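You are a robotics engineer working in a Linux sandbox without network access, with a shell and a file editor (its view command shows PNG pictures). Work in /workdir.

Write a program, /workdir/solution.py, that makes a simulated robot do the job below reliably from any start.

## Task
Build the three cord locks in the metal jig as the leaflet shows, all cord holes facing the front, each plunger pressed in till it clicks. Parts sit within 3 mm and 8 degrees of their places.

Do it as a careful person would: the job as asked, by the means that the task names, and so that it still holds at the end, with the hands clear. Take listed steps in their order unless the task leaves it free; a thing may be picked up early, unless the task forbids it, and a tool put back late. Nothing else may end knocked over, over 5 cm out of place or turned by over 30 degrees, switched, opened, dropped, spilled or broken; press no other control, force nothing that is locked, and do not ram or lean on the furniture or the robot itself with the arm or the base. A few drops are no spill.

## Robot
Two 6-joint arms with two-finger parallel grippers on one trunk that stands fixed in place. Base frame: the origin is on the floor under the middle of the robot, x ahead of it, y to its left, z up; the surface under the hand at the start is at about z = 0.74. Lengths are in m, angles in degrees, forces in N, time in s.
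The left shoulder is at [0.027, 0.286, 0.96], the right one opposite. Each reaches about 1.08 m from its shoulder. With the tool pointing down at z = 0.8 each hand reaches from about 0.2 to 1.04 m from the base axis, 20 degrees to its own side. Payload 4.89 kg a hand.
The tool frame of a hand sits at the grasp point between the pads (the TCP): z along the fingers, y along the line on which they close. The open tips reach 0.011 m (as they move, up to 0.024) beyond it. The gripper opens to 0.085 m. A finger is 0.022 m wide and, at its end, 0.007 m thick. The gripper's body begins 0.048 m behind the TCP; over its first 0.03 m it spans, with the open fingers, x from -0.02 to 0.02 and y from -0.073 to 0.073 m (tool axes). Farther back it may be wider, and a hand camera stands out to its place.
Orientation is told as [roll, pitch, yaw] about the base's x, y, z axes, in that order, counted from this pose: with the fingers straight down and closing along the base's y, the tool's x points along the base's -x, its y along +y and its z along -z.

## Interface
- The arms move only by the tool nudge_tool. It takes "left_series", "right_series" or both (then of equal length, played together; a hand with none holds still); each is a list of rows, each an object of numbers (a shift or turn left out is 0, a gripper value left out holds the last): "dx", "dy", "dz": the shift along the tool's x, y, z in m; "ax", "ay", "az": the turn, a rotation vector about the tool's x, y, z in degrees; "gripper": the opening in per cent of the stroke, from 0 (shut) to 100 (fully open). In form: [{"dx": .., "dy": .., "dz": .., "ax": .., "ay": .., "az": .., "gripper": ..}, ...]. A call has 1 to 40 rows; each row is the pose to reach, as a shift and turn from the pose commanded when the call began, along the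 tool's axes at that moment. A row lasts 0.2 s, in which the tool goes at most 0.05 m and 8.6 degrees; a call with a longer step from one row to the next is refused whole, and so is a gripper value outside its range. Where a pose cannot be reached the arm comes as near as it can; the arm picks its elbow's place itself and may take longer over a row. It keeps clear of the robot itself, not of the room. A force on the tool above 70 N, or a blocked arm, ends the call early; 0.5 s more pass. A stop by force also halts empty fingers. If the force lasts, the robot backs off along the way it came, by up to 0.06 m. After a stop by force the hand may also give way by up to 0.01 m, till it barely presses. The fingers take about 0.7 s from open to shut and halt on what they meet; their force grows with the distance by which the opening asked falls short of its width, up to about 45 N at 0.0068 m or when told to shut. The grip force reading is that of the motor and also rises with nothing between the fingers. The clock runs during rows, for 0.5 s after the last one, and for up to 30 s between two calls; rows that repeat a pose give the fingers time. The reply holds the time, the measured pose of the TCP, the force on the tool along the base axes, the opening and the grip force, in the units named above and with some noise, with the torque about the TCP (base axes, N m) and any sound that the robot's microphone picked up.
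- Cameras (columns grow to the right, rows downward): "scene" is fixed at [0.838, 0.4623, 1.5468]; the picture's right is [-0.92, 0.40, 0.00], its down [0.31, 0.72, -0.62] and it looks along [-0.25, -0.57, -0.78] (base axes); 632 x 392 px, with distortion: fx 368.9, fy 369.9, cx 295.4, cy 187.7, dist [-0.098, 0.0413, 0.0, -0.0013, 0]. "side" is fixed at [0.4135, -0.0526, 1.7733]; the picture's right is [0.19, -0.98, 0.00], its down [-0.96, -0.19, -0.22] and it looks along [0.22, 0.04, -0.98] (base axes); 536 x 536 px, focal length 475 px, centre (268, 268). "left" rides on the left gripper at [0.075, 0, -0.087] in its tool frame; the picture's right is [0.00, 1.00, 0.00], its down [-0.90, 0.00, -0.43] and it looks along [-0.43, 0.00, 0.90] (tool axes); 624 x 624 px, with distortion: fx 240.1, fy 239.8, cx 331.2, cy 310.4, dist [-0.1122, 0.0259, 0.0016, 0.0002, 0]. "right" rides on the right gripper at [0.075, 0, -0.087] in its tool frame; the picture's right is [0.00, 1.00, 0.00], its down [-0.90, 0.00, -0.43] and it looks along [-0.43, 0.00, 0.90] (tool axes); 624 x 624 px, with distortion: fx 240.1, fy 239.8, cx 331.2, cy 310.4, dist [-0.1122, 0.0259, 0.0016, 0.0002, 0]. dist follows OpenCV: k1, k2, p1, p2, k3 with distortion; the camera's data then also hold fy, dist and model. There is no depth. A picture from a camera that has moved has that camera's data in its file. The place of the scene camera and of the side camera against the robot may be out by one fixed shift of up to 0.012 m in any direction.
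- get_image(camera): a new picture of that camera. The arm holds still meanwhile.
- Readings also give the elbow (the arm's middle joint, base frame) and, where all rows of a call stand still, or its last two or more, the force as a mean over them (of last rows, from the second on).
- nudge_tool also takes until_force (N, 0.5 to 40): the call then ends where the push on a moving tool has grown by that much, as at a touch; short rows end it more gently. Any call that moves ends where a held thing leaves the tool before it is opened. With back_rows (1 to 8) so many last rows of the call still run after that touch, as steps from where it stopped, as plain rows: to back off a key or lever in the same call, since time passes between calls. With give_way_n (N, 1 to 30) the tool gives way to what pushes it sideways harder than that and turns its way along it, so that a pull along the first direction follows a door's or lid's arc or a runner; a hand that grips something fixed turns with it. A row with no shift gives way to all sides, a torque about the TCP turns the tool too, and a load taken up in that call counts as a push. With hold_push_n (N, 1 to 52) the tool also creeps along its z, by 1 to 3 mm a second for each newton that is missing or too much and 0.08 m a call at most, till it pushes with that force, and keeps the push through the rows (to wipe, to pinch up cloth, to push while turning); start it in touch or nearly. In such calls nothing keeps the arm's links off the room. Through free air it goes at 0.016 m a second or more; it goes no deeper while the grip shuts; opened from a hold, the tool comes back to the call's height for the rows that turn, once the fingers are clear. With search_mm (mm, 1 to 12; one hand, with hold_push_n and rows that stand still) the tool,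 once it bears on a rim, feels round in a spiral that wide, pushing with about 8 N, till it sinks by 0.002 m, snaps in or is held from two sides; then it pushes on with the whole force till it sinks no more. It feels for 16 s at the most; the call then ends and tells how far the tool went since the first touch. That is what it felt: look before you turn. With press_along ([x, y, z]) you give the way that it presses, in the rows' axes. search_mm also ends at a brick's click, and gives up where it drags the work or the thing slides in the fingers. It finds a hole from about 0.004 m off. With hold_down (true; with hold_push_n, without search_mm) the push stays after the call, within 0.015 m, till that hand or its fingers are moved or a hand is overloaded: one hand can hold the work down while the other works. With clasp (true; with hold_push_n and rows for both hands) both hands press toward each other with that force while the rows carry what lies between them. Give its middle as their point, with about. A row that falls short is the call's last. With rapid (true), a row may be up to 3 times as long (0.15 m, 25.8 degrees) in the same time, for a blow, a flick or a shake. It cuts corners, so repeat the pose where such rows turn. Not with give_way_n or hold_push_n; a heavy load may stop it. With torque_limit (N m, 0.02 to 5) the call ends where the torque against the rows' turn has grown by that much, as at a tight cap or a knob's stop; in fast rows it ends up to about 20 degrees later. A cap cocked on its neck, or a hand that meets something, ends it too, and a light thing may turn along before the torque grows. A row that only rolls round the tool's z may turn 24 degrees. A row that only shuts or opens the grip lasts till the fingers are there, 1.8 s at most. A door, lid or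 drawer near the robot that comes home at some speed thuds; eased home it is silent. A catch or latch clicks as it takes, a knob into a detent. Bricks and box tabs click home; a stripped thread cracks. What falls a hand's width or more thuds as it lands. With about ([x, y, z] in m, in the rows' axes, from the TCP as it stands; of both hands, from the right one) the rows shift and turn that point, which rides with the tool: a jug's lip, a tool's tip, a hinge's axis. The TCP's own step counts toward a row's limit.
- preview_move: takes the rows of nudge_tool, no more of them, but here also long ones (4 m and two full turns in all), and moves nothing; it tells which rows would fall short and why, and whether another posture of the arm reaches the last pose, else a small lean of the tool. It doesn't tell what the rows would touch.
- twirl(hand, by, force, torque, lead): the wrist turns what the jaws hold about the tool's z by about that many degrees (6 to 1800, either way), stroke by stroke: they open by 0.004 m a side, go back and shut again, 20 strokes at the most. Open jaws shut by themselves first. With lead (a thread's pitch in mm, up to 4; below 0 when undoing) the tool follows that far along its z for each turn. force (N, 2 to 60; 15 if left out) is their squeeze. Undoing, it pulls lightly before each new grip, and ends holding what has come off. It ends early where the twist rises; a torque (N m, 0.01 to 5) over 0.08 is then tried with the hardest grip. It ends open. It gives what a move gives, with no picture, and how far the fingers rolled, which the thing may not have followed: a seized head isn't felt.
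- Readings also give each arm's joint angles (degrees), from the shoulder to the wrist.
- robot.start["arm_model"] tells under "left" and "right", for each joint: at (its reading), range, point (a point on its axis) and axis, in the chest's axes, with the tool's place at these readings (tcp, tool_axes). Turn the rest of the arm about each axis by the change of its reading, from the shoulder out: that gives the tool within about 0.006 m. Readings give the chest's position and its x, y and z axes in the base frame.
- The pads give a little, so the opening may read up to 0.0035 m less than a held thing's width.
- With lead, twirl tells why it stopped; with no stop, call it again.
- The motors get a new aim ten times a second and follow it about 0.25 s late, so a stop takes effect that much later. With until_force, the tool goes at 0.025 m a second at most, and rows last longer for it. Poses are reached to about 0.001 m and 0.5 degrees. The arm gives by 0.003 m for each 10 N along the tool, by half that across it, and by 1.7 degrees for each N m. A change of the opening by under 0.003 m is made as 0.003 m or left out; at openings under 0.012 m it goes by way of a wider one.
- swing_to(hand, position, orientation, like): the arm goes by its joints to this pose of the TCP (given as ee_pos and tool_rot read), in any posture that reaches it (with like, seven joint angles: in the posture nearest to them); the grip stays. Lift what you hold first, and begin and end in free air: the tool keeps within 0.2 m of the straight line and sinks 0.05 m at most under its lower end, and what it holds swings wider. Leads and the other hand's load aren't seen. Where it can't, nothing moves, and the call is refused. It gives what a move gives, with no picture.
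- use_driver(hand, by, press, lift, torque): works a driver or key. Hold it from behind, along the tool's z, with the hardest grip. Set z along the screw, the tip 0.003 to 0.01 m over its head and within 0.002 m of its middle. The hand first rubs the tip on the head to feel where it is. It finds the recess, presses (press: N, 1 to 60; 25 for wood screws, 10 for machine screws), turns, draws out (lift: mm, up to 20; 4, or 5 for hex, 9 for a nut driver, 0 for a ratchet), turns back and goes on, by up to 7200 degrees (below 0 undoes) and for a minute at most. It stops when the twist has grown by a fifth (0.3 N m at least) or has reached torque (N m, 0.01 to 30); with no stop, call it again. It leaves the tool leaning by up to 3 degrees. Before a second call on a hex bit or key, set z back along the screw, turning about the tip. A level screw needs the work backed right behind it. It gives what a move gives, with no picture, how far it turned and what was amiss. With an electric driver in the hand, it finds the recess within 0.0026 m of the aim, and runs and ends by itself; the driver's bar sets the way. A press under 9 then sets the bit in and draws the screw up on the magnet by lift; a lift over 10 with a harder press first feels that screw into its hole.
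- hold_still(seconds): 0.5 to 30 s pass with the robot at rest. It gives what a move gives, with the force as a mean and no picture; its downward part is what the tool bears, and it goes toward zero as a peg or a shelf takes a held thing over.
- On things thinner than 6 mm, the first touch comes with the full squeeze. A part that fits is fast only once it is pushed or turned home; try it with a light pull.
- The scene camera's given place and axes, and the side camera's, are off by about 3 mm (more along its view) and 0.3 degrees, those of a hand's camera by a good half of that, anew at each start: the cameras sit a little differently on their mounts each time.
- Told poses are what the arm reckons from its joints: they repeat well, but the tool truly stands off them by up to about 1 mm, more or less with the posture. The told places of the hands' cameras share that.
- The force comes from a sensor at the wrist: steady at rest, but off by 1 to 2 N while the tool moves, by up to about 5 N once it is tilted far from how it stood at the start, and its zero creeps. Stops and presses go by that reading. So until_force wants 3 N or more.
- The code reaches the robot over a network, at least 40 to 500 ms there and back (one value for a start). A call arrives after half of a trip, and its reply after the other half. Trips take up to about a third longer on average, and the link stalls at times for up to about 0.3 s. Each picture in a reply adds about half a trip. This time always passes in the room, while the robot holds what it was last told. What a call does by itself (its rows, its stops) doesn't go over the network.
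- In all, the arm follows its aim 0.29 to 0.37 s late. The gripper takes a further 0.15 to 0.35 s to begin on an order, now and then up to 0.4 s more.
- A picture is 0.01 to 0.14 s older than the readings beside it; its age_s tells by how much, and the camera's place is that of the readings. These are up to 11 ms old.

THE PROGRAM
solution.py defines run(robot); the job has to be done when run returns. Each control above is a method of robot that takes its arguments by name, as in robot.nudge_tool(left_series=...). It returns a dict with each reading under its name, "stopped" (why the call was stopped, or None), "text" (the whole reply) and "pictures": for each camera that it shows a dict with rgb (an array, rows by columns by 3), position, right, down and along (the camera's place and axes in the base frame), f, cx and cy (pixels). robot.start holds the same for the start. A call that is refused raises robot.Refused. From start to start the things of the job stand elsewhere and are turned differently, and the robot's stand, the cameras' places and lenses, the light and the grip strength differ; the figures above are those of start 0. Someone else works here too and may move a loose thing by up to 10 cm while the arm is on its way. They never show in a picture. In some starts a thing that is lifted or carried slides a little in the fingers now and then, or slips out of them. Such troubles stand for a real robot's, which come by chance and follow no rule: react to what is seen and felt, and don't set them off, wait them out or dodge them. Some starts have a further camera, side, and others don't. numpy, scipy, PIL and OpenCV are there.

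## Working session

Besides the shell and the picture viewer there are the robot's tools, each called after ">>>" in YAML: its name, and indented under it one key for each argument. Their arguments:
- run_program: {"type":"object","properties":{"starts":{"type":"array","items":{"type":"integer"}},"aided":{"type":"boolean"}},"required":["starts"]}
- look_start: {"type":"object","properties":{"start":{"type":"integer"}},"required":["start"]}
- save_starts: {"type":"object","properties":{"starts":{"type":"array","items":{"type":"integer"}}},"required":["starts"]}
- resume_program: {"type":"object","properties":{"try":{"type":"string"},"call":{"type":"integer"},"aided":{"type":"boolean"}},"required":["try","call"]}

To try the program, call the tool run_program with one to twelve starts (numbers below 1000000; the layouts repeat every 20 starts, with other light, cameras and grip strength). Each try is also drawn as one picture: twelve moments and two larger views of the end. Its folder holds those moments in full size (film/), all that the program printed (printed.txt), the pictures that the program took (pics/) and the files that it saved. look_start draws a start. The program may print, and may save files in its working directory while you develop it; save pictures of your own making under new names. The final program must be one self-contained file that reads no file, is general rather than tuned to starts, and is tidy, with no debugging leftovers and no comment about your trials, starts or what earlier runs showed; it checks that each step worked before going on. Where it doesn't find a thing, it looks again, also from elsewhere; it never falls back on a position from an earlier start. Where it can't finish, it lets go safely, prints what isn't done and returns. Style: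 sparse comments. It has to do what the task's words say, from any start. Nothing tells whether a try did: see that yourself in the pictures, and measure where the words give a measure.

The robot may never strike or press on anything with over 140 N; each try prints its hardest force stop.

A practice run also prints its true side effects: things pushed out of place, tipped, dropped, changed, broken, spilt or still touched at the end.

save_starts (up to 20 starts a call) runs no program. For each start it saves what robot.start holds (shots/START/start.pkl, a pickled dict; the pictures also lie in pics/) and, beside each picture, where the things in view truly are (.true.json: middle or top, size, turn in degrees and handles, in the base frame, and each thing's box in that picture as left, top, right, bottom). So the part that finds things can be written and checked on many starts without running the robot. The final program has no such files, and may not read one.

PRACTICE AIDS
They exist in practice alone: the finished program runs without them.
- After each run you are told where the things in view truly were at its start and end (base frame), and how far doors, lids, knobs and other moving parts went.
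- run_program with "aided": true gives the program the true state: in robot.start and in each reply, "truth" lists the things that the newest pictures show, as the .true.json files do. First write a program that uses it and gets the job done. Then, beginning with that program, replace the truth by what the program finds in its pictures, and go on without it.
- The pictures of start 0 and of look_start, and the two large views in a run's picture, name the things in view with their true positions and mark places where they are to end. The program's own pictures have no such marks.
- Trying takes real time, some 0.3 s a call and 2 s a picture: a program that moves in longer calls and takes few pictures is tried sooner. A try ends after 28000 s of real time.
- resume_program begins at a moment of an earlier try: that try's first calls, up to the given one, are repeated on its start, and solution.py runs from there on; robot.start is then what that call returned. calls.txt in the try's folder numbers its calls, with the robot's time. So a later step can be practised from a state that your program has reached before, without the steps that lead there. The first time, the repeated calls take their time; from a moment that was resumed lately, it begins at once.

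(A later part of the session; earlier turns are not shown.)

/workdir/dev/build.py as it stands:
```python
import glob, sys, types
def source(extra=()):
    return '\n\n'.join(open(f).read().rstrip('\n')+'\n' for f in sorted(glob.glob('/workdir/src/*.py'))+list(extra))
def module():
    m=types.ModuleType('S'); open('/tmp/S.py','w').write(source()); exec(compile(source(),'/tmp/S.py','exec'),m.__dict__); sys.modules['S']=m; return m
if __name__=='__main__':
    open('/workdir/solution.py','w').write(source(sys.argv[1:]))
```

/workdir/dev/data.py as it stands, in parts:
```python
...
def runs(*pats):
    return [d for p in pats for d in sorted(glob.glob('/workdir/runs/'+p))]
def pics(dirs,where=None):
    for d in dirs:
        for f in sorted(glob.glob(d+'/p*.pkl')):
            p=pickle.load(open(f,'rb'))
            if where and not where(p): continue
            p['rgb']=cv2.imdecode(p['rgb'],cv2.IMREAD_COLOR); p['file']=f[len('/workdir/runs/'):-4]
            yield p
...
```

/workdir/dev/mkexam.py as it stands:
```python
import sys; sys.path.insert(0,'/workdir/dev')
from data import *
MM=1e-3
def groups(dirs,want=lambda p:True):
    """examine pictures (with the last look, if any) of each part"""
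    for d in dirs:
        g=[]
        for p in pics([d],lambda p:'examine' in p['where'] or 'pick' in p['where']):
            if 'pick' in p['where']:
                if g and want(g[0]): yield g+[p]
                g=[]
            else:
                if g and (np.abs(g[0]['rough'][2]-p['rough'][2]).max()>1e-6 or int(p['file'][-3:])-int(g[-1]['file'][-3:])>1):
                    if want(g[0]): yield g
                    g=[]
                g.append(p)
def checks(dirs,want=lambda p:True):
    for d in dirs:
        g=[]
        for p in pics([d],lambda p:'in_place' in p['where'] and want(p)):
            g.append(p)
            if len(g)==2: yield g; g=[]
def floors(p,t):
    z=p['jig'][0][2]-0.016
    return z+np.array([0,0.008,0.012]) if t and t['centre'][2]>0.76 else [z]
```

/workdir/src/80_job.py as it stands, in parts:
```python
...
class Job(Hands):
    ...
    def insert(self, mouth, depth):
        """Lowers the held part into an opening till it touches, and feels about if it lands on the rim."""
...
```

```bash
cd /workdir; ls runs/016_start131 | head -20; ls runs/016_start131 | wc -l; cat runs/016_start131/printed.txt; cat dev/hook.py dev/fault.py dev/data.py; cat dev/t_scene.py dev/show.py
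```

```text
calls.txt
film
film.png
log.txt
p001.pkl
p002.pkl
p003.pkl
p004.pkl
p005.pkl
p006.pkl
p007.pkl
p008.pkl
p009.pkl
p010.pkl
p011.pkl
p012.pkl
p013.pkl
p014.pkl
p015.pkl
p016.pkl
303
FAULT drop teal barrel [ 66. -28.  43.] p42
At the teal lock's barrel, the teal barrel slipped out of the fingers; looking again.
FAULT drop spring [-3. 63. 50.] p66
At the red lock's spring, the spring slipped out of the fingers; looking again.
FAULT drop spring [-7. -6. 53.] p93
At the black lock's spring, the spring slipped out of the fingers; looking again.
At the teal lock's spring, no loose steel spring was found; looking again.
At the teal lock's spring, no loose steel spring was found; looking again.
At the teal lock's spring, the spring is no longer as it was; looking again.
At the teal lock's spring, no loose steel spring was found; looking again.
At the teal lock's spring, no loose steel spring was found; looking again.
At the teal lock's spring, the fingers have no room at the spring; looking again.
At the teal lock's spring, no loose steel spring was found; looking again.
FAULT drop black plunger [ -7. -17.  66.] p248
At the black lock's plunger, the black plunger slipped out of the fingers; looking again.
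FAULT offset black plunger -2.6 p275
At the black lock's plunger, the black plunger did not go in; looking again.
Not done: spring of the teal lock, plunger of the teal lock.
# ======== practice only
import pickle, inspect as _inspect
_N = [0]; _T = [None]
def _where():
    return [f.function for f in _inspect.stack()[2:9] if f.function not in ("<listcomp>", "look", "picture")]
def _picture(self):
    o = self.robot.get_image(camera=self.side)
    p = o["pictures"][self.side]; _T[0] = o.get("truth"); _N[0] += 1
    w = _where()
    d = dict(p); d["rgb"] = cv2.imencode(".png", p["rgb"])[1]
    h = self.held
    d.update(tip=self.pose.tip, axes=self.axes, yaw=self.pose.yaw, lean=self.pose.lean, width=self.width, side=self.side, truth=_T[0], where=w, mount=self.mount, white=self.white,
             jig=self.jig and (self.jig.origin, self.jig.yaw), held=h and (h.kind, h.colour, h.centre, h.axis, h.hole), step=_STEP[0], rough=_ROUGH[0])
    pickle.dump(d, open("p%03d.pkl" % _N[0], "wb"))
    return p
Arm.picture = _picture
_STEP = [None]; _ROUGH = [None]
def _wrap(cls, name, before):
    f = getattr(cls, name)
    def g(self, *a, **k):
        before(self, *a, **k); return f(self, *a, **k)
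    g.__name__ = name; setattr(cls, name, g)
_wrap(Job, "install", lambda s, *a: _STEP.__setitem__(0, a))
_wrap(Hands, "examine", lambda s, r, *a: _ROUGH.__setitem__(0, (r.kind, r.colour, r.centre, r.axis)))
_LOG = open("log.txt", "w")
_play = Arm.play
def _play2(self, poses, opening=None, **o):
    w = _where(); held = self.held and self.held.name
    r = self.robot.nudge_tool
    try:
        return _play(self, poses, opening, **o)
    finally:
        g = poses[-1]; R = _LAST[0]
        _LOG.write("%6.1f p%d %s %s rows%d held=%s tip %s yaw %.1f lean %.1f err %s w %.1f F %s %s %s %s\n" % (R["t"], _N[0], self.side[0], "<".join(x for x in w[:4] if x not in ("g", "_play2")), len(poses), held, np.round(self.pose.tip * 1e3, 1), self.pose.yaw, self.pose.lean,
            np.round((self.pose.tip - g.tip) * 1e3, 1), self.width * 1e3, np.round(R[self.side + "_force"], 1), o or "", (R["stopped"] or "")[:150], R.get("heard") or "")); _LOG.flush()
Arm.play = _play2
_LAST = [None]
_read = Arm.read
def _read2(self, reply):
    _LAST[0] = reply; _read(self, reply)
Arm.read = _read2
_in_hand = in_hand
def in_hand(view, pose, held):
    r = _in_hand(view, pose, held)
    _LOG.write("INHAND %s %s\n" % (held.name, None if r is None else (np.round((r.centre - held.centre) * 1e3, 1), round(askew(held), 1), round(askew(r), 1))))
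    return r
_identify = identify
def identify(views, rough, floors):
    r = _identify(views, rough, floors)
    _LOG.write("IDENT p%d %s -> %s\n" % (_N[0], rough.name, r and (r.name, np.round(r.centre * 1e3, 1), round(r.tilt), r.hole is not None and round(bearing(r.hole)))))
    return r
# ======== practice only: injected faults
_RNG = [None]; _FAULTS = [0]; _HIT = []; _P = {"barrel": 0.4, "spring": 0.6, "plunger": 0.8}
def _rng(arm):
    if _RNG[0] is None: _RNG[0] = np.random.default_rng(int(arm.robot.start["pictures"]["left"]["rgb"].sum()))
    return _RNG[0]
_travel = Hands.travel
def _travel2(self, goal, opening=None, arm=None):
    a = arm or self.arm
    if a.held and _FAULTS[0] < 5 and "line_up" in _where()[:2] + [_inspect.stack()[1].function] and _STEP[0] not in _HIT and _rng(a).random() < _P[a.held.kind]:
        _FAULTS[0] += 1; _HIT.append(_STEP[0])
        gap = np.linalg.norm((goal.tip - a.pose.tip)[:2])
        back = max(0.0, _rng(a).uniform(-0.006, 0.03) if _rng(a).random() < 0.5 else _rng(a).uniform(0, 0.09))
        share = max(0.1, 1 - back / gap)
        stop = a.pose.toward(goal, share); stop.tip[2] = goal.tip[2] + _rng(a).uniform(0, 0.012) + min(back, 0.01)
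        _travel(self, stop)
        name, a.held = a.held.name, None
        print("FAULT drop", name, np.round(a.jig.local(a.pose.tip) * 1e3), "p%d" % _N[0])
        on = (goal.tip - stop.tip) * [1, 1, 0]; on *= min(1, 0.012 / (np.linalg.norm(on) + 1e-9))
        a.play([Pose(a.pose.tip + on * k / 4, a.pose.yaw, a.pose.lean) for k in range(1, 5)], a.width + 0.012)
        a.rise(0.012)
        raise Trouble(f"the {name} slipped out of the fingers")
    return _travel(self, goal, opening, arm)
Hands.travel = _travel2
_insert = Job.insert
def _insert2(self, mouth, depth):
    a = self.arm
    if _rng(a).random() < 0.12:
        off = _rng(a).choice([-1, 1]) * _rng(a).uniform(1.5, 3.0) * MM
        print("FAULT offset", a.held.name, round(off * 1e3, 1), "p%d" % _N[0])
        a.held.centre[0] += off
        a.follow(self.upright_at(mouth + 8 * MM * UP))
    return _insert(self, mouth, depth)
Job.insert = _insert2
import pickle, cv2, numpy as np, glob
from PIL import Image
def load(f):
    d=pickle.load(open(f,'rb'))
    if 'pictures' in d: return list(d['pictures'].values())[0]
    if d['rgb'].ndim<3: d['rgb']=cv2.imdecode(d['rgb'],cv2.IMREAD_COLOR)
    return d
def sheet(ims,out,cols=4,size=None):
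    h,w=ims[0].shape[:2]
    if size: h,w=int(h*size/w),size
    W=np.zeros(((len(ims)+cols-1)//cols*h,cols*w,3),'u1')
    for i,m in enumerate(ims):
        m=np.clip(m,0,255).astype('u1')
        if m.ndim==2: m=np.dstack([m]*3)
        W[i//cols*h:i//cols*h+h,i%cols*w:i%cols*w+w]=cv2.resize(m,(w,h),interpolation=cv2.INTER_AREA if m.shape[1]>w else cv2.INTER_CUBIC)
    Image.fromarray(W).save(out)
import sys; sys.path.insert(0,'/workdir/dev'); sys.path.insert(0,'/workdir')
import build
S=build.module()
np.set_printoptions(precision=2,suppress=True,linewidth=200)
SETS=sorted(glob.glob('/workdir/runs/007_start*')+glob.glob('/workdir/runs/008_start*'),key=lambda d:int(d.split('start')[-1])%20)
def survey_views(d,tags=('find','s0','s1','s2','s3','c0','c1','c2','c3')):
    C=pickle.load(open('/workdir/dev/calib.pkl','rb')); J,T=pickle.load(open(d+'/truth.pkl','rb'))
    jig=S.Jig(J,0); out=[]; seen={}
    for a in ('left','right'):
        m=C[d,a][2] if np.linalg.norm(C[d,a][0]-J)<0.01 else np.zeros(6)
        ps=[load(f'{d}/{a}_{k}.pkl') for k in tags]
        for p in ps:
            for t in p['truth']: seen[t['name'],round(t['centre'][0],2),round(t['centre'][1],2)]=t
        vs=[S.View(p,m) for p in ps]
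        white=S.table_colour(vs,jig)
        out+=[S.View(p,m,white,jig) for p in ps]
    return jig,out,list(seen.values())
def true_part(t):
    n=t['name'].split(); kind=n[-1]; col=n[0] if kind!='spring' else None
    return kind,col,np.array(t['centre']),t['tilt'],t['yaw']
def crop(v,c,half=0.035,size=160,layer=None,parts=(),gamma=0.8):
    uv=v.project(np.array(c)); h=max(8,int(half*240/np.linalg.norm(v.origin-c)))
    src=v.rgb if layer is None else np.dstack([v.layers[layer]]*3)
    k=size/(2*h); M=np.array([[-k,0,size/2+k*uv[0]],[0,-k,size/2+k*uv[1]]])
    im=cv2.warpAffine(np.float32(src),M,(size,size),flags=cv2.INTER_CUBIC)
    im=(255*(np.clip(im,0,255)/255)**gamma).astype('u1').copy()
    for p in parts:
        P=p.outline(v)[0] if hasattr(p,'outline') else p
        for q in v.project(P)@M[:,:2].T+M[:,2]: cv2.circle(im,(int(round(q[0])),int(round(q[1]))),0,(255,255,0))
    return im
def runs(*pats):
    return [d for p in pats for d in sorted(glob.glob('/workdir/runs/'+p))]
def pics(dirs,where=None):
    for d in dirs:
        for f in sorted(glob.glob(d+'/p*.pkl')):
            p=pickle.load(open(f,'rb'))
            if where and not where(p): continue
            p['rgb']=cv2.imdecode(p['rgb'],cv2.IMREAD_COLOR); p['file']=f[len('/workdir/runs/'):-4]
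            yield p
def view(p): return S.View(p,p['mount'],p['white'],p['jig'] and S.Jig(*p['jig']))
def pose(p):
    q=S.Pose(p['tip'],p['yaw'],p['lean']); q.axes=p['axes']; return q
def truth(p,kind,colour,near,reach=0.025):
    c=[t for t in p['truth'] or [] if 'cord lock '+kind in t['name'] and (colour or '') in t['name'] and np.linalg.norm(np.array(t['centre'])-near)<reach]
    return min(c,key=lambda t:np.linalg.norm(np.array(t['centre'])-near)) if c else None
def label(im,s,y=10):
    cv2.putText(im,s,(2,y),0,0.35,(255,255,0),1); return im
import sys,resource; sys.path.insert(0,'/workdir/dev')
from mkexam import *
def surveys(d):
    g=[]
    for p in pics([d],lambda p:'survey' in p['where']):
        g.append(p)
        if len(g)==12: yield g; g=[]
if __name__=='__main__':
  for d in runs(*sys.argv[1:]):
    sc=None
    for g in surveys(d):
        vs=[view(p) for p in g]; sc=S.Scene(vs,vs[-1].jig,sc); del vs
        T={}
        for p in g:
            for t in p['truth'] or []:
                if 'cord lock' in t['name']: T[t['name'],round(t['centre'][0],2),round(t['centre'][1],2)]=t
        J=sc.jig; seat=lambda c:abs(J.local(np.array(c))[0])<0.004 and min(abs(J.local(np.array(c))[1]-y) for y in S.POCKETS.values())<0.004
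        miss=[(t['name'],t['centre']) for t in T.values() if not seat(t['centre']) and not any(q.name.split()[0]==t['name'].replace('cord lock ','').split()[0] and np.linalg.norm((q.centre-t['centre'])[:2])<0.007 for q in sc.parts)]
        extra=[(q.name,(q.centre*1e3).astype(int).tolist()) for q in sc.parts if not any(np.linalg.norm((q.centre-t['centre'])[:2])<0.007 for t in T.values())]
        print(g[0]['file'],'miss',miss,'extra',extra)
  print(resource.getrusage(0).ru_maxrss//1000,'MB')
import sys; sys.path.insert(0,'/workdir/dev')
from data import *
# show.py run:x,y,z:first-last ... crops round a point
ims=[]
for a in sys.argv[1:]:
    d,c,ns=a.split(':'); c=np.array(eval(c))/1e3
    for n in eval('['+ns+']'):
        p=load(runs(d)[0]+'/p%03d.pkl'%n); v=view(p)
        ims.append(label(crop(v,c,0.045,210,gamma=0.7),'%s %d %s'%(d,n,p['where'][1][:7])))
sheet(ims,'v/show.png',6)
```

```bash
cd /workdir; export OMP_NUM_THREADS=1 OPENBLAS_NUM_THREADS=1; grep -n -E "IDENT" runs/016_start131/log.txt | cut -c1-150; python dev/t_scene.py 016_start131
```

```text
31:IDENT p27 red barrel -> ('red barrel', array([677.9, 130.4, 757.4]), 0, -145)
33:IDENT p28 red barrel -> ('red barrel', array([677.8, 130.5, 757.4]), 0, -145)
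52:IDENT p34 black barrel -> ('black barrel', array([664.2,  -2.2, 756.9]), 0, -114)
54:IDENT p35 black barrel -> ('black barrel', array([664.2,  -2.2, 756.9]), 0, -115)
73:IDENT p41 teal barrel -> ('teal barrel', array([730.1,  25.7, 757.3]), 0, -139)
75:IDENT p42 teal barrel -> ('teal barrel', array([730.2,  25.7, 757.3]), 0, -139)
104:IDENT p59 teal barrel -> ('teal barrel', array([656.9, -11.6, 756.4]), 0, 20)
106:IDENT p60 teal barrel -> ('teal barrel', array([656.9, -11.6, 756.4]), 0, 20)
124:IDENT p65 spring -> ('spring', array([537.1, 136.7, 747.1]), 0, False)
126:IDENT p66 spring -> ('spring', array([537.1, 136.7, 747.1]), 0, False)
155:IDENT p83 spring -> ('spring', array([438.1, -43.6, 747.7]), 0, False)
157:IDENT p84 spring -> ('spring', array([438.1, -43.6, 747.7]), 0, False)
178:IDENT p92 spring -> ('spring', array([504.8, -84.8, 747.7]), 0, False)
180:IDENT p93 spring -> ('spring', array([504.8, -84.8, 747.7]), 0, False)
209:IDENT p110 spring -> ('spring', array([640.9,  33.8, 747.1]), 0, False)
211:IDENT p111 spring -> ('spring', array([640.9,  33.8, 747.1]), 0, False)
229:IDENT p119 spring -> None
250:IDENT p136 spring -> None
271:IDENT p153 spring -> None
274:IDENT p154 spring -> None
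277:IDENT p156 spring -> ('spring', array([572. ,   7.8, 763.7]), 0, False)
279:IDENT p157 spring -> ('spring', array([570.8,  12.6, 746.7]), 90, False)
300:IDENT p173 spring -> None
303:IDENT p175 spring -> None
305:IDENT p176 spring -> None
326:IDENT p193 spring -> None
330:IDENT p195 spring -> None
351:IDENT p211 spring -> None
353:IDENT p212 spring -> None
356:IDENT p214 spring -> ('spring', array([573.2,   9.4, 747.7]), 0, False)
377:IDENT p231 spring -> None
380:IDENT p233 spring -> None
383:IDENT p234 spring -> None
385:IDENT p235 spring -> None
388:IDENT p237 spring -> None
393:IDENT p240 red plunger -> ('red plunger', array([ 627.1, -218.4,  762.2]), 0, 21)
395:IDENT p241 red plunger -> ('red plunger', array([ 627.1, -218.6,  762.2]), 0, -160)
413:IDENT p247 black plunger -> ('black plunger', array([ 515.7, -262.5,  762. ]), 0, 21)
415:IDENT p248 black plunger -> ('black plunger', array([ 515.7, -262.6,  762. ]), 0, -159)
444:IDENT p265 black plunger -> ('black plunger', array([575.8,  -6.1, 765.7]), 82, False)
446:IDENT p266 black plunger -> ('black plunger', array([575.7,  -6. , 765.6]), 82, False)
459:IDENT p269 black plunger -> ('black plunger', array([476.2,  20.8, 749.3]), 82, False)
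461:IDENT p270 black plunger -> ('black plunger', array([476.3,  20.8, 749.2]), 82, False)
474:IDENT p273 black plunger -> ('black plunger', array([476.7,  19.9, 755. ]), 0, 173)
476:IDENT p274 black plunger -> ('black plunger', array([476.7,  19.9, 755. ]), 0, 174)
514:IDENT p292 black plunger -> ('black plunger', array([471.7,  18.8, 754.1]), 0, -179)
516:IDENT p293 black plunger -> ('black plunger', array([471.7,  18.8, 754.1]), 0, -179)
016_start131/p013 miss [] extra []
016_start131/p043 miss [] extra []
016_start131/p067 miss [] extra []
016_start131/p094 miss [] extra []
016_start131/p120 miss [] extra []
016_start131/p137 miss [('cord lock spring', [0.563, 0.001, 0.762])] extra [('spring', [535, -310, 747]), ('spring', [297, 466, 747]), ('spring', [567, -5, 763]), ('spring', [297, 369, 747]), ('spring', [275, 366, 747])]
016_start131/p158 miss [] extra [('red plunger', [638, -239, 754]), ('spring', [297, 369, 747]), ('spring', [297, 399, 747])]
016_start131/p177 miss [('cord lock spring', [0.563, 0.001, 0.762])] extra [('spring', [567, -5, 763]), ('spring', [690, 479, 747])]
016_start131/p196 miss [('cord lock spring', [0.563, 0.001, 0.762])] extra [('spring', [295, 466, 747]), ('spring', [297, 371, 747]), ('spring', [567, -5, 763]), ('spring', [265, 466, 747]), ('spring', [277, 369, 747])]
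016_start131/p215 miss [] extra [('spring', [650, -380, 747]), ('spring', [537, -293, 747]), ('spring', [297, 366, 747]), ('spring', [270, 366, 747])]
016_start131/p249 miss [] extra [('spring', [563, -17, 763])]
016_start131/p276 miss [] extra [('spring', [297, 466, 747]), ('spring', [297, 371, 747]), ('spring', [275, 366, 747]), ('spring', [687, 486, 747]), ('spring', [297, 416, 747])]
321 MB
```

View /workdir/runs/016_start131/film.png

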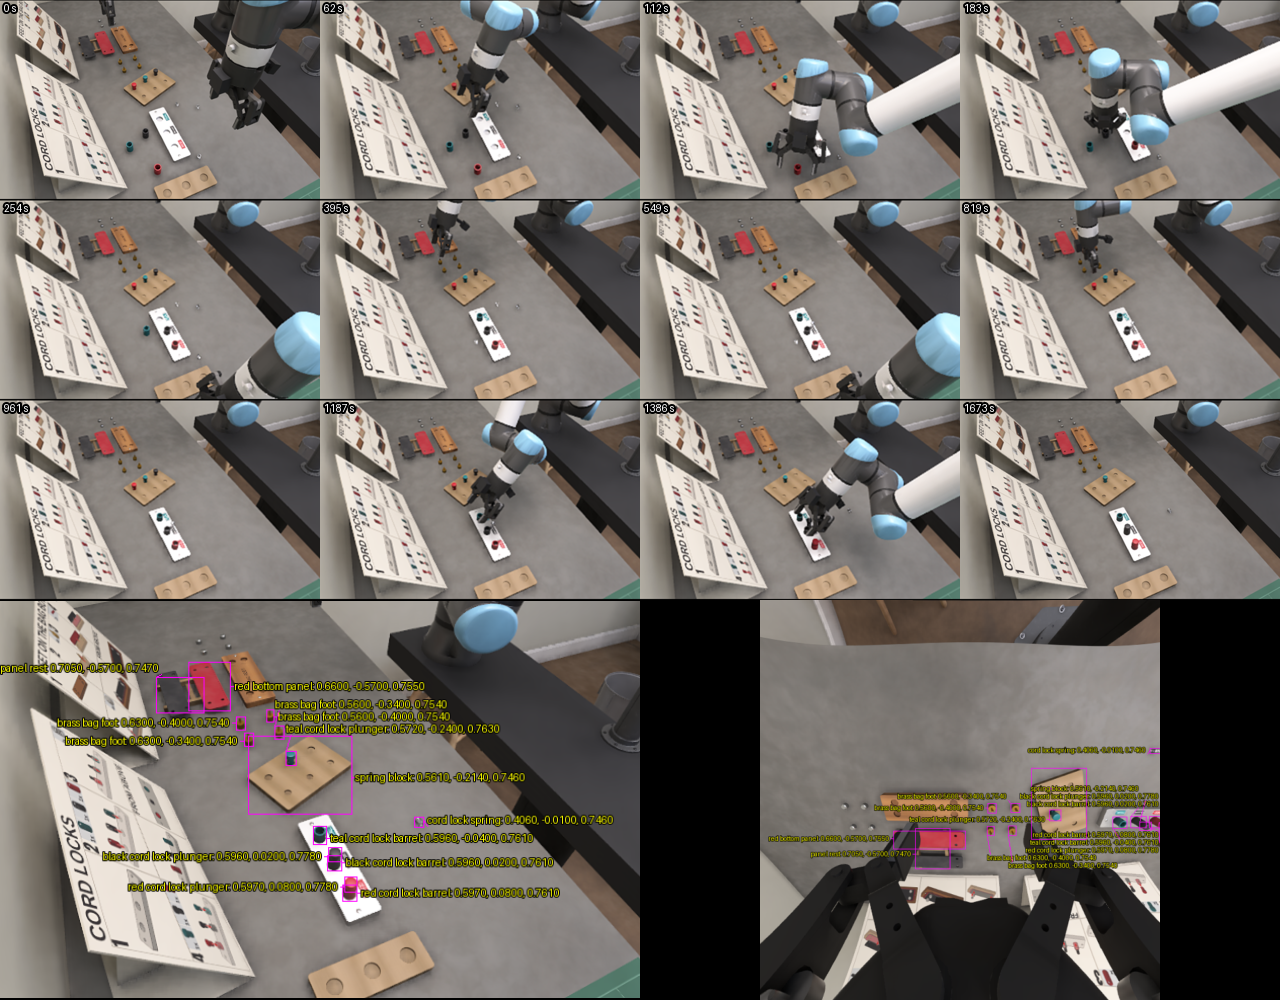

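```bash
cd /workdir; export OMP_NUM_THREADS=1 OPENBLAS_NUM_THREADS=1; python dev/show.py '016_start131:(563,1,762):118,119,135,136,152,153,155,156,157,172,173,192,193,210,211,213,214,231'; python - <<'E'
import sys; sys.path.insert(0,'/workdir/dev')
from data import *
for p in pics(runs('016_start131'),lambda p:'examine' in p['where'] and p['rough'][0]=='spring'):
    print(p['file'],p['rough'][2]*1e3,[(t['centre'],t['tilt'],t['yaw']) for t in p['truth'] or [] if 'lock spring' in t['name'] and t['centre'][2]!=0.756], p['lean'], p['yaw'])
E
```

```text
016_start131/p064 [535.46 136.71 747.06] [([0.537, 0.137, 0.747], 0, -6.0), ([0.504, -0.085, 0.747], 0, -52.0), ([0.438, -0.044, 0.747], 0, -3.0)] 35.1 -0.2
016_start131/p065 [535.46 136.71 747.06] [([0.537, 0.137, 0.747], 0, -6.0), ([0.504, -0.085, 0.747], 0, -52.0), ([0.438, -0.044, 0.747], 0, -3.0)] 0.1 15.0
016_start131/p082 [438.49 -44.84 747.71] [([0.642, 0.034, 0.747], 0, -15.0), ([0.504, -0.085, 0.747], 0, -52.0), ([0.438, -0.044, 0.747], 0, -3.0)] 35.0 0.1
016_start131/p083 [438.49 -44.84 747.71] [([0.642, 0.034, 0.747], 0, -15.0), ([0.504, -0.085, 0.747], 0, -52.0), ([0.438, -0.044, 0.747], 0, -3.0)] 0.1 0.0
016_start131/p091 [505.99 -84.84 747.71] [([0.642, 0.034, 0.747], 0, -15.0), ([0.504, -0.085, 0.747], 0, -52.0)] 35.2 0.1
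016_start131/p092 [505.99 -84.84 747.71] [([0.642, 0.034, 0.747], 0, -15.0), ([0.504, -0.085, 0.747], 0, -52.0)] 0.2 14.9
016_start131/p109 [640.46  34.21 747.06] [([0.642, 0.034, 0.747], 0, -15.0), ([0.563, 0.001, 0.762], 90, -174.0)] 34.9 0.0
016_start131/p110 [640.46  34.21 747.06] [([0.642, 0.034, 0.747], 0, -15.0), ([0.563, 0.001, 0.762], 90, -174.0)] 0.1 -0.1
016_start131/p118 [567.96  -3.29 763.06] [([0.563, 0.001, 0.762], 90, -174.0)] 34.9 0.0
016_start131/p119 [567.96  -3.29 763.06] [([0.563, 0.001, 0.762], 90, -174.0)] -0.0 -0.1
016_start131/p135 [565.99  -4.84 763.71] [([0.563, 0.001, 0.762], 90, -174.0)] 35.0 0.2
016_start131/p136 [565.99  -4.84 763.71] [([0.563, 0.001, 0.762], 90, -174.0)] -0.1 0.0
016_start131/p152 [ 535.46 -310.79  747.06] [([0.563, 0.001, 0.762], 90, -174.0)] 34.9 0.2
016_start131/p153 [ 535.46 -310.79  747.06] [([0.563, 0.001, 0.762], 90, -174.0)] 0.2 -0.2
016_start131/p154 [297.96 466.71 747.06] [([0.563, 0.001, 0.762], 90, -174.0)] -20.0 -0.1
016_start131/p155 [567.96  -5.79 763.06] [([0.563, 0.001, 0.762], 90, -174.0)] 35.2 -0.2
016_start131/p156 [567.96  -5.79 763.06] [([0.563, 0.001, 0.762], 90, -174.0)] -0.2 0.1
016_start131/p173 [297.96 369.21 747.06] [([0.563, 0.001, 0.762], 90, -174.0)] -20.0 -0.1
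016_start131/p174 [567.96  -3.29 763.06] [([0.563, 0.001, 0.762], 90, -174.0)] 35.0 0.1
016_start131/p175 [567.96  -3.29 763.06] [([0.563, 0.001, 0.762], 90, -174.0)] -0.1 0.1
016_start131/p176 [297.96 399.21 747.06] [([0.563, 0.001, 0.762], 90, -174.0)] -20.0 -0.1
016_start131/p192 [567.96  -5.79 763.06] [([0.563, 0.001, 0.762], 90, -174.0)] 34.9 -0.4
016_start131/p193 [567.96  -5.79 763.06] [([0.563, 0.001, 0.762], 90, -174.0)] -0.0 -0.1
016_start131/p194 [690.46 479.21 747.06] [([0.563, 0.001, 0.762], 90, -174.0)] 34.9 -0.1
016_start131/p195 [690.46 479.21 747.06] [([0.563, 0.001, 0.762], 90, -174.0)] 0.2 0.2
016_start131/p211 [295.46 466.71 747.06] [([0.563, 0.001, 0.762], 90, -174.0)] -19.9 -0.2
016_start131/p212 [297.96 371.71 747.06] [([0.563, 0.001, 0.762], 90, -174.0)] -20.3 -0.1
016_start131/p213 [567.96  -5.79 763.06] [([0.563, 0.001, 0.762], 90, -174.0)] 34.8 0.2
016_start131/p214 [567.96  -5.79 763.06] [([0.563, 0.001, 0.762], 90, -174.0)] 0.3 -0.1
016_start131/p230 [ 650.46 -380.79  747.06] [([0.563, 0.001, 0.762], 90, -174.0)] 34.7 -0.2
016_start131/p231 [ 650.46 -380.79  747.06] [([0.563, 0.001, 0.762], 90, -174.0)] 0.1 -0.1
016_start131/p232 [ 537.96 -293.29  747.06] [([0.563, 0.001, 0.762], 90, -174.0)] 35.1 0.1
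016_start131/p233 [ 537.96 -293.29  747.06] [([0.563, 0.001, 0.762], 90, -174.0)] -0.0 -15.1
016_start131/p234 [297.96 366.71 747.06] [([0.563, 0.001, 0.762], 90, -174.0)] -19.9 0.0
016_start131/p235 [270.46 366.71 747.06] [([0.563, 0.001, 0.762], 90, -174.0)] -20.1 -15.1
016_start131/p236 [567.96  -3.29 763.06] [([0.563, 0.001, 0.762], 90, -174.0)] 35.0 0.2
016_start131/p237 [567.96  -3.29 763.06] [([0.563, 0.001, 0.762], 90, -174.0)] -0.0 0.1
```

View /workdir/v/show.png

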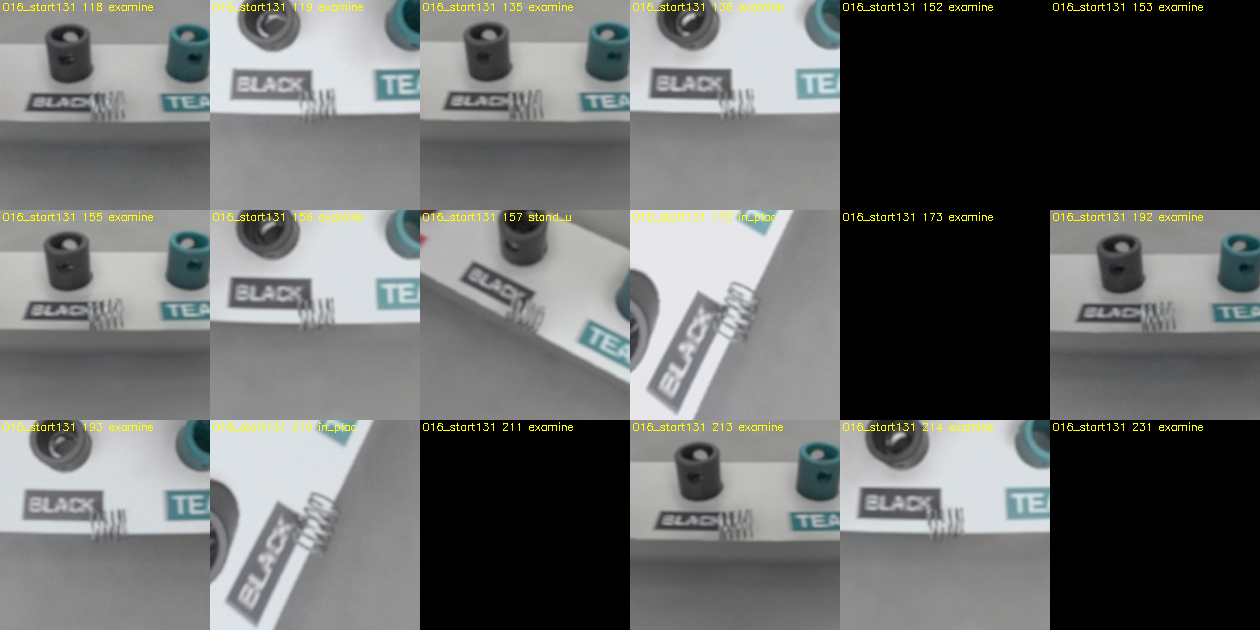

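```bash
cd /workdir; cat runs/016_start132/printed.txt; grep -n -E "grip<grasp|IDENT" runs/016_start132/log.txt | cut -c1-190 | sed -n 10,40p; grep -h "grip<grasp" runs/01[456]*/log.txt | awk '{for(i=1;i<=NF;i++) if($i=="w") print $(i+1)}' | sort -n | uniq -c | awk '$2<16' | tr '\n' ';'
```

```text
FAULT drop black barrel [ 12. -11.  44.] p36
At the black lock's barrel, the black barrel slipped out of the fingers; looking again.
FAULT drop teal barrel [ -4. -52.  46.] p62
At the teal lock's barrel, the teal barrel slipped out of the fingers; looking again.
At the red lock's spring, the fingers did not close on the spring; looking again.
FAULT drop spring [-45.  52.  51.] p108
At the red lock's spring, the spring slipped out of the fingers; looking again.
FAULT drop spring [-8. -2. 41.] p135
At the black lock's spring, the spring slipped out of the fingers; looking again.
FAULT drop spring [  60. -112.   59.] p155
At the teal lock's spring, the spring slipped out of the fingers; looking again.
All three cord locks are built.
85:IDENT p54 black barrel -> ('black barrel', array([606.3, -39.6, 772.7]), 0, -174)
87: 256.8 p54 l grip<grasp<pick<fetch rows3 held=None tip [606.6 -39.7 805.3] yaw 6.2 lean -0.1 err [0. 0. 0.] w 36.8 F [0.4 0.3 1.2]   
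89: 261.9 p54 l grip<grasp<pick<fetch rows3 held=None tip [606.6 -39.6 775.1] yaw 6.5 lean 0.2 err [ 0.1 -0.   0.2] w 22.0 F [ 0.8 -0.3  1.9]   
106:IDENT p61 teal barrel -> ('teal barrel', array([484.7, 215.1, 757.2]), 0, 116)
108:IDENT p62 teal barrel -> ('teal barrel', array([484.7, 215.1, 757.2]), 0, 116)
110: 300.2 p62 l grip<grasp<pick<fetch rows3 held=None tip [484.8 214.7 790. ] yaw -63.8 lean -0.0 err [ 0.1 -0.4  0. ] w 37.2 F [0.7 0.3 0.5]   
112: 305.4 p62 l grip<grasp<pick<fetch rows3 held=None tip [484.6 215.2 760.2] yaw -63.3 lean 0.1 err [-0.1  0.   0. ] w 22.0 F [ 0.3 -0.5  0.5]   
137:IDENT p79 teal barrel -> ('teal barrel', array([597.5, -92.9, 763.5]), 55, False)
139:IDENT p80 teal barrel -> ('teal barrel', array([597.4, -93. , 763.6]), 55, False)
141: 401.8 p80 r grip<grasp<pick<stand_up rows3 held=None tip [ 597.4 -100.8  789.4] yaw 88.3 lean -0.0 err [0. 0. 0.] w 36.8 F [ 0.2 -0.4  0.2]   
143: 406.8 p80 r grip<grasp<pick<stand_up rows3 held=None tip [ 597.1 -100.8  759.6] yaw 88.8 lean -0.0 err [-0.1 -0.1  0.1] w 21.2 F [-0.5 -1.1  0.3]   
152:IDENT p83 teal barrel -> ('teal barrel', array([477.9, -90. , 756.8]), 0, -93)
154:IDENT p84 teal barrel -> ('teal barrel', array([477.9, -90.1, 756.7]), 0, -93)
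156: 444.1 p84 r grip<grasp<pick<fetch rows3 held=None tip [477.3 -90.6 789.4] yaw 87.1 lean -0.1 err [-0.8 -0.3 -0.3] w 36.8 F [ 0.  -0.5  0.2]   
158: 449.3 p84 r grip<grasp<pick<fetch rows3 held=None tip [477.6 -89.4 759. ] yaw 87.1 lean 0.4 err [-0.1  0.2  0. ] w 22.0 F [ 0.1 -0.2  0.7]   
170:IDENT p89 spring -> ('spring', array([531.5,  10.1, 747. ]), 0, False)
172:IDENT p90 spring -> ('spring', array([531.5,  10.1, 747. ]), 0, False)
174: 484.5 p90 r grip<grasp<pick<fetch rows3 held=None tip [531.1   9.9 776.7] yaw 0.0 lean -0.2 err [ 0.   0.1 -0.1] w 28.0 F [0.4 0.1 0.1]   
176: 489.3 p90 r grip<grasp<pick<fetch rows3 held=None tip [531.5  10.6 747.6] yaw 0.0 lean 0.3 err [0.1 0.1 0. ] w 8.0 F [ 0.2 -0.3  0.3]   
197:IDENT p107 spring -> ('spring', array([470.6,   8. , 747.6]), 0, False)
199:IDENT p108 spring -> ('spring', array([470.6,   8. , 747.6]), 0, False)
201: 566.9 p108 l grip<grasp<pick<fetch rows3 held=None tip [470.4   8.  777.3] yaw 0.0 lean -0.1 err [-0.1  0.  -0. ] w 27.6 F [ 1.8 -0.1  0.6]   
203: 571.9 p108 l grip<grasp<pick<fetch rows3 held=None tip [470.6   8.  748.2] yaw 0.0 lean -0.1 err [0.  0.1 0. ] w 12.0 F [1.5 0.2 0.5]   
228:IDENT p125 spring -> ('spring', array([ 513.5, -176.2,  747. ]), 0, False)
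230:IDENT p126 spring -> ('spring', array([ 513.5, -176.2,  747. ]), 0, False)
232: 660.7 p126 r grip<grasp<pick<fetch rows3 held=None tip [ 513.1 -176.3  776.8] yaw 0.0 lean -0.1 err [-0.7 -0.3 -0.4] w 28.4 F [ 0.4 -0.2  0.1]   
234: 665.7 p126 r grip<grasp<pick<fetch rows3 held=None tip [ 514.2 -176.2  747.8] yaw 0.0 lean 0.1 err [1.  0.7 0.4] w 12.0 F [-0.3 -0.6  0. ]   
249:IDENT p134 spring -> ('spring', array([554.6, -20. , 747. ]), 0, False)
251:IDENT p135 spring -> ('spring', array([554.6, -20. , 747. ]), 0, False)
253: 707.7 p135 r grip<grasp<pick<fetch rows3 held=None tip [547.5 -19.8 776.9] yaw -0.1 lean -0.1 err [ 0.1 -0.1 -0.4] w 28.0 F [ 0.  -0.1  0.2]   
255: 712.7 p135 r grip<grasp<pick<fetch rows3 held=None tip [546.7 -20.1 747. ] yaw -0.1 lean 0.1 err [0. 0. 0.] w 11.6 F [ 0.2 -0.4  0.6]   
      1 8.0;      3 11.5;      8 11.6;      1 11.7;     16 11.9;     21 12.0;     13 12.1;     10 12.2;      1 12.5;      1 14.0;      2 14.1;
```

```bash
cd /workdir; export OMP_NUM_THREADS=1 OPENBLAS_NUM_THREADS=1; cat dev/ed.py; grep -h "held=spring" runs/01[456]*/log.txt | grep -v "left the tool" | awk '{for(i=1;i<=NF;i++) if($i=="w") print $(i+1)}' | sort -n | uniq -c | head -8;  grep -h -E "held=[a-z]+ plunger" runs/01[456]*/log.txt | grep -v "left the tool" | awk '{for(i=1;i<=NF;i++) if($i=="w") print $(i+1)}' | sort -n | uniq -c | head -5; grep -h "left the tool" runs/01*/log.txt | cut -c1-260 | head -12
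```

```text
import glob
def sub(n,a,b,count=1):
    f=glob.glob(f'/workdir/src/{n}*.py')[0] if len(str(n))<=2 else n
    s=open(f).read(); assert s.count(a)>=1,(f,a); assert count!=1 or s.count(a)==1,('many',f,a); open(f,'w').write(s.replace(a,b))
def between(n,a,b,new):
    """replace from the start of a up to (not including) b; b=None: to the end"""
    f=glob.glob(f'/workdir/src/{n}*.py')[0]; s=open(f).read(); i=s.index(a); j=len(s) if b is None else s.index(b,i+1); open(f,'w').write(s[:i]+new+s[j:])
     15 11.5
     34 11.6
      3 11.7
     66 11.9
     94 12.0
     54 12.1
     32 12.2
      3 12.5
      3 14.1
      6 19.0
     12 19.1
     31 19.2
     27 19.4
 470.6 p63 r follow<travel<line_up<insert rows20 held=red plunger tip [673.2 105.6 810.4] yaw 11.7 lean 0.1 err [-21.8 -24.1   8.5] w 0.0 F [-0.6 -0.5 -0.5]  stopped in row 14 (right hand): the held thing left the tool; the commanded pose is now the measured o
 156.1 p33 l follow<travel<line_up<insert rows18 held=black barrel tip [547.5  94.3 788.1] yaw -11.1 lean 0.2 err [-48.9  24.8   7.7] w 0.0 F [-0.1 -0.1  0. ]  stopped in row 11 (left hand): the held thing left the tool; the commanded pose is now the measured 
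 269.5 p40 l follow<travel<line_up<insert rows26 held=teal barrel tip [682.2  71.5 803.7] yaw -6.9 lean -0.0 err [-14.1 110.4  23.5] w 0.0 F [0.3 0.9 0.2]  stopped in row 15 (left hand): the held thing left the tool; the commanded pose is now the measured one 
 412.4 p59 r follow<travel<line_up<insert rows15 held=spring tip [672.9 -14.  797.5] yaw 0.0 lean -0.1 err [-72.6 -23.9   7.6] w 7.5 F [-0.9  0.  -0.1]  stopped in row 8 (right hand): the held thing left the tool; the commanded pose is now the measured one 
 115.8 p28 l follow<travel<line_up<fetch rows21 held=red barrel tip [547.7  60.9 799.1] yaw -24.2 lean -0.3 err [-48.1 -19.1  15.1] w 0.0 F [-0.2 -0.2  0.3]  stopped in row 13 (left hand): the held thing left the tool; the commanded pose is now the measured on
 125.2 p28 l follow<travel<line_up<fetch rows12 held=red barrel tip [647.1 129.3 784.5] yaw -0.1 lean 0.1 err [0.  0.  0.5] w 0.0 F [-0.2 -0.2  0.5]  stopped in row 12 (left hand): the held thing left the tool; the commanded pose is now the measured one 
 245.3 p43 l follow<travel<line_up<fetch rows26 held=teal barrel tip [662.9 216.6 806.3] yaw -16.6 lean -0.0 err [-33.9 256.7  23.2] w 0.0 F [ 0.4  0.6 -0.1]  stopped in row 9 (left hand): the held thing left the tool; the commanded pose is now the measured on
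 136.3 p28 l follow<rise<line_up<fetch rows2 held=red barrel tip [448.9  20.7 774.6] yaw -52.0 lean -0.3 err [-0.4 -0.2 -0.3] w 0.0 F [ 0.3  0.  -0.4]  stopped in row 2 (left hand): the held thing left the tool; the commanded pose is now the measured one 
 236.8 p43 l follow<travel<line_up<fetch rows25 held=teal barrel tip [708.9 117.  807.5] yaw -9.4 lean -0.2 err [-36.8 106.9  24.4] w 0.0 F [-0.1  0.   0. ]  stopped in row 14 (left hand): the held thing left the tool; the commanded pose is now the measured on
 554.8 p89 r follow<travel<line_up<fetch rows23 held=red plunger tip [770.7 -46.  808.2] yaw -0.6 lean -0.0 err [  25.7 -176.     0.9] w 0.0 F [ 0.7  0.3 -0.1]  stopped in row 13 (right hand): the held thing left the tool; the commanded pose is now the measure
 111.5 p28 l follow<travel<_travel2<line_up rows11 held=red barrel tip [633.9 102.3 799. ] yaw 16.0 lean 0.1 err [8.  5.2 9. ] w 0.0 F [-0.1 -0.2  0. ]  stopped in row 7 (left hand): the held thing left the tool; the commanded pose is now the measured one 
 494.3 p81 r follow<travel<_travel2<line_up rows12 held=teal barrel tip [ 672.2 -106.5  797.8] yaw 21.0 lean 0.3 err [ 1.2 -0.8 -0.3] w 0.0 F [0.1 0.2 0.3]  stopped in row 11 (right hand): the held thing left the tool; the commanded pose is now the measured on
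```

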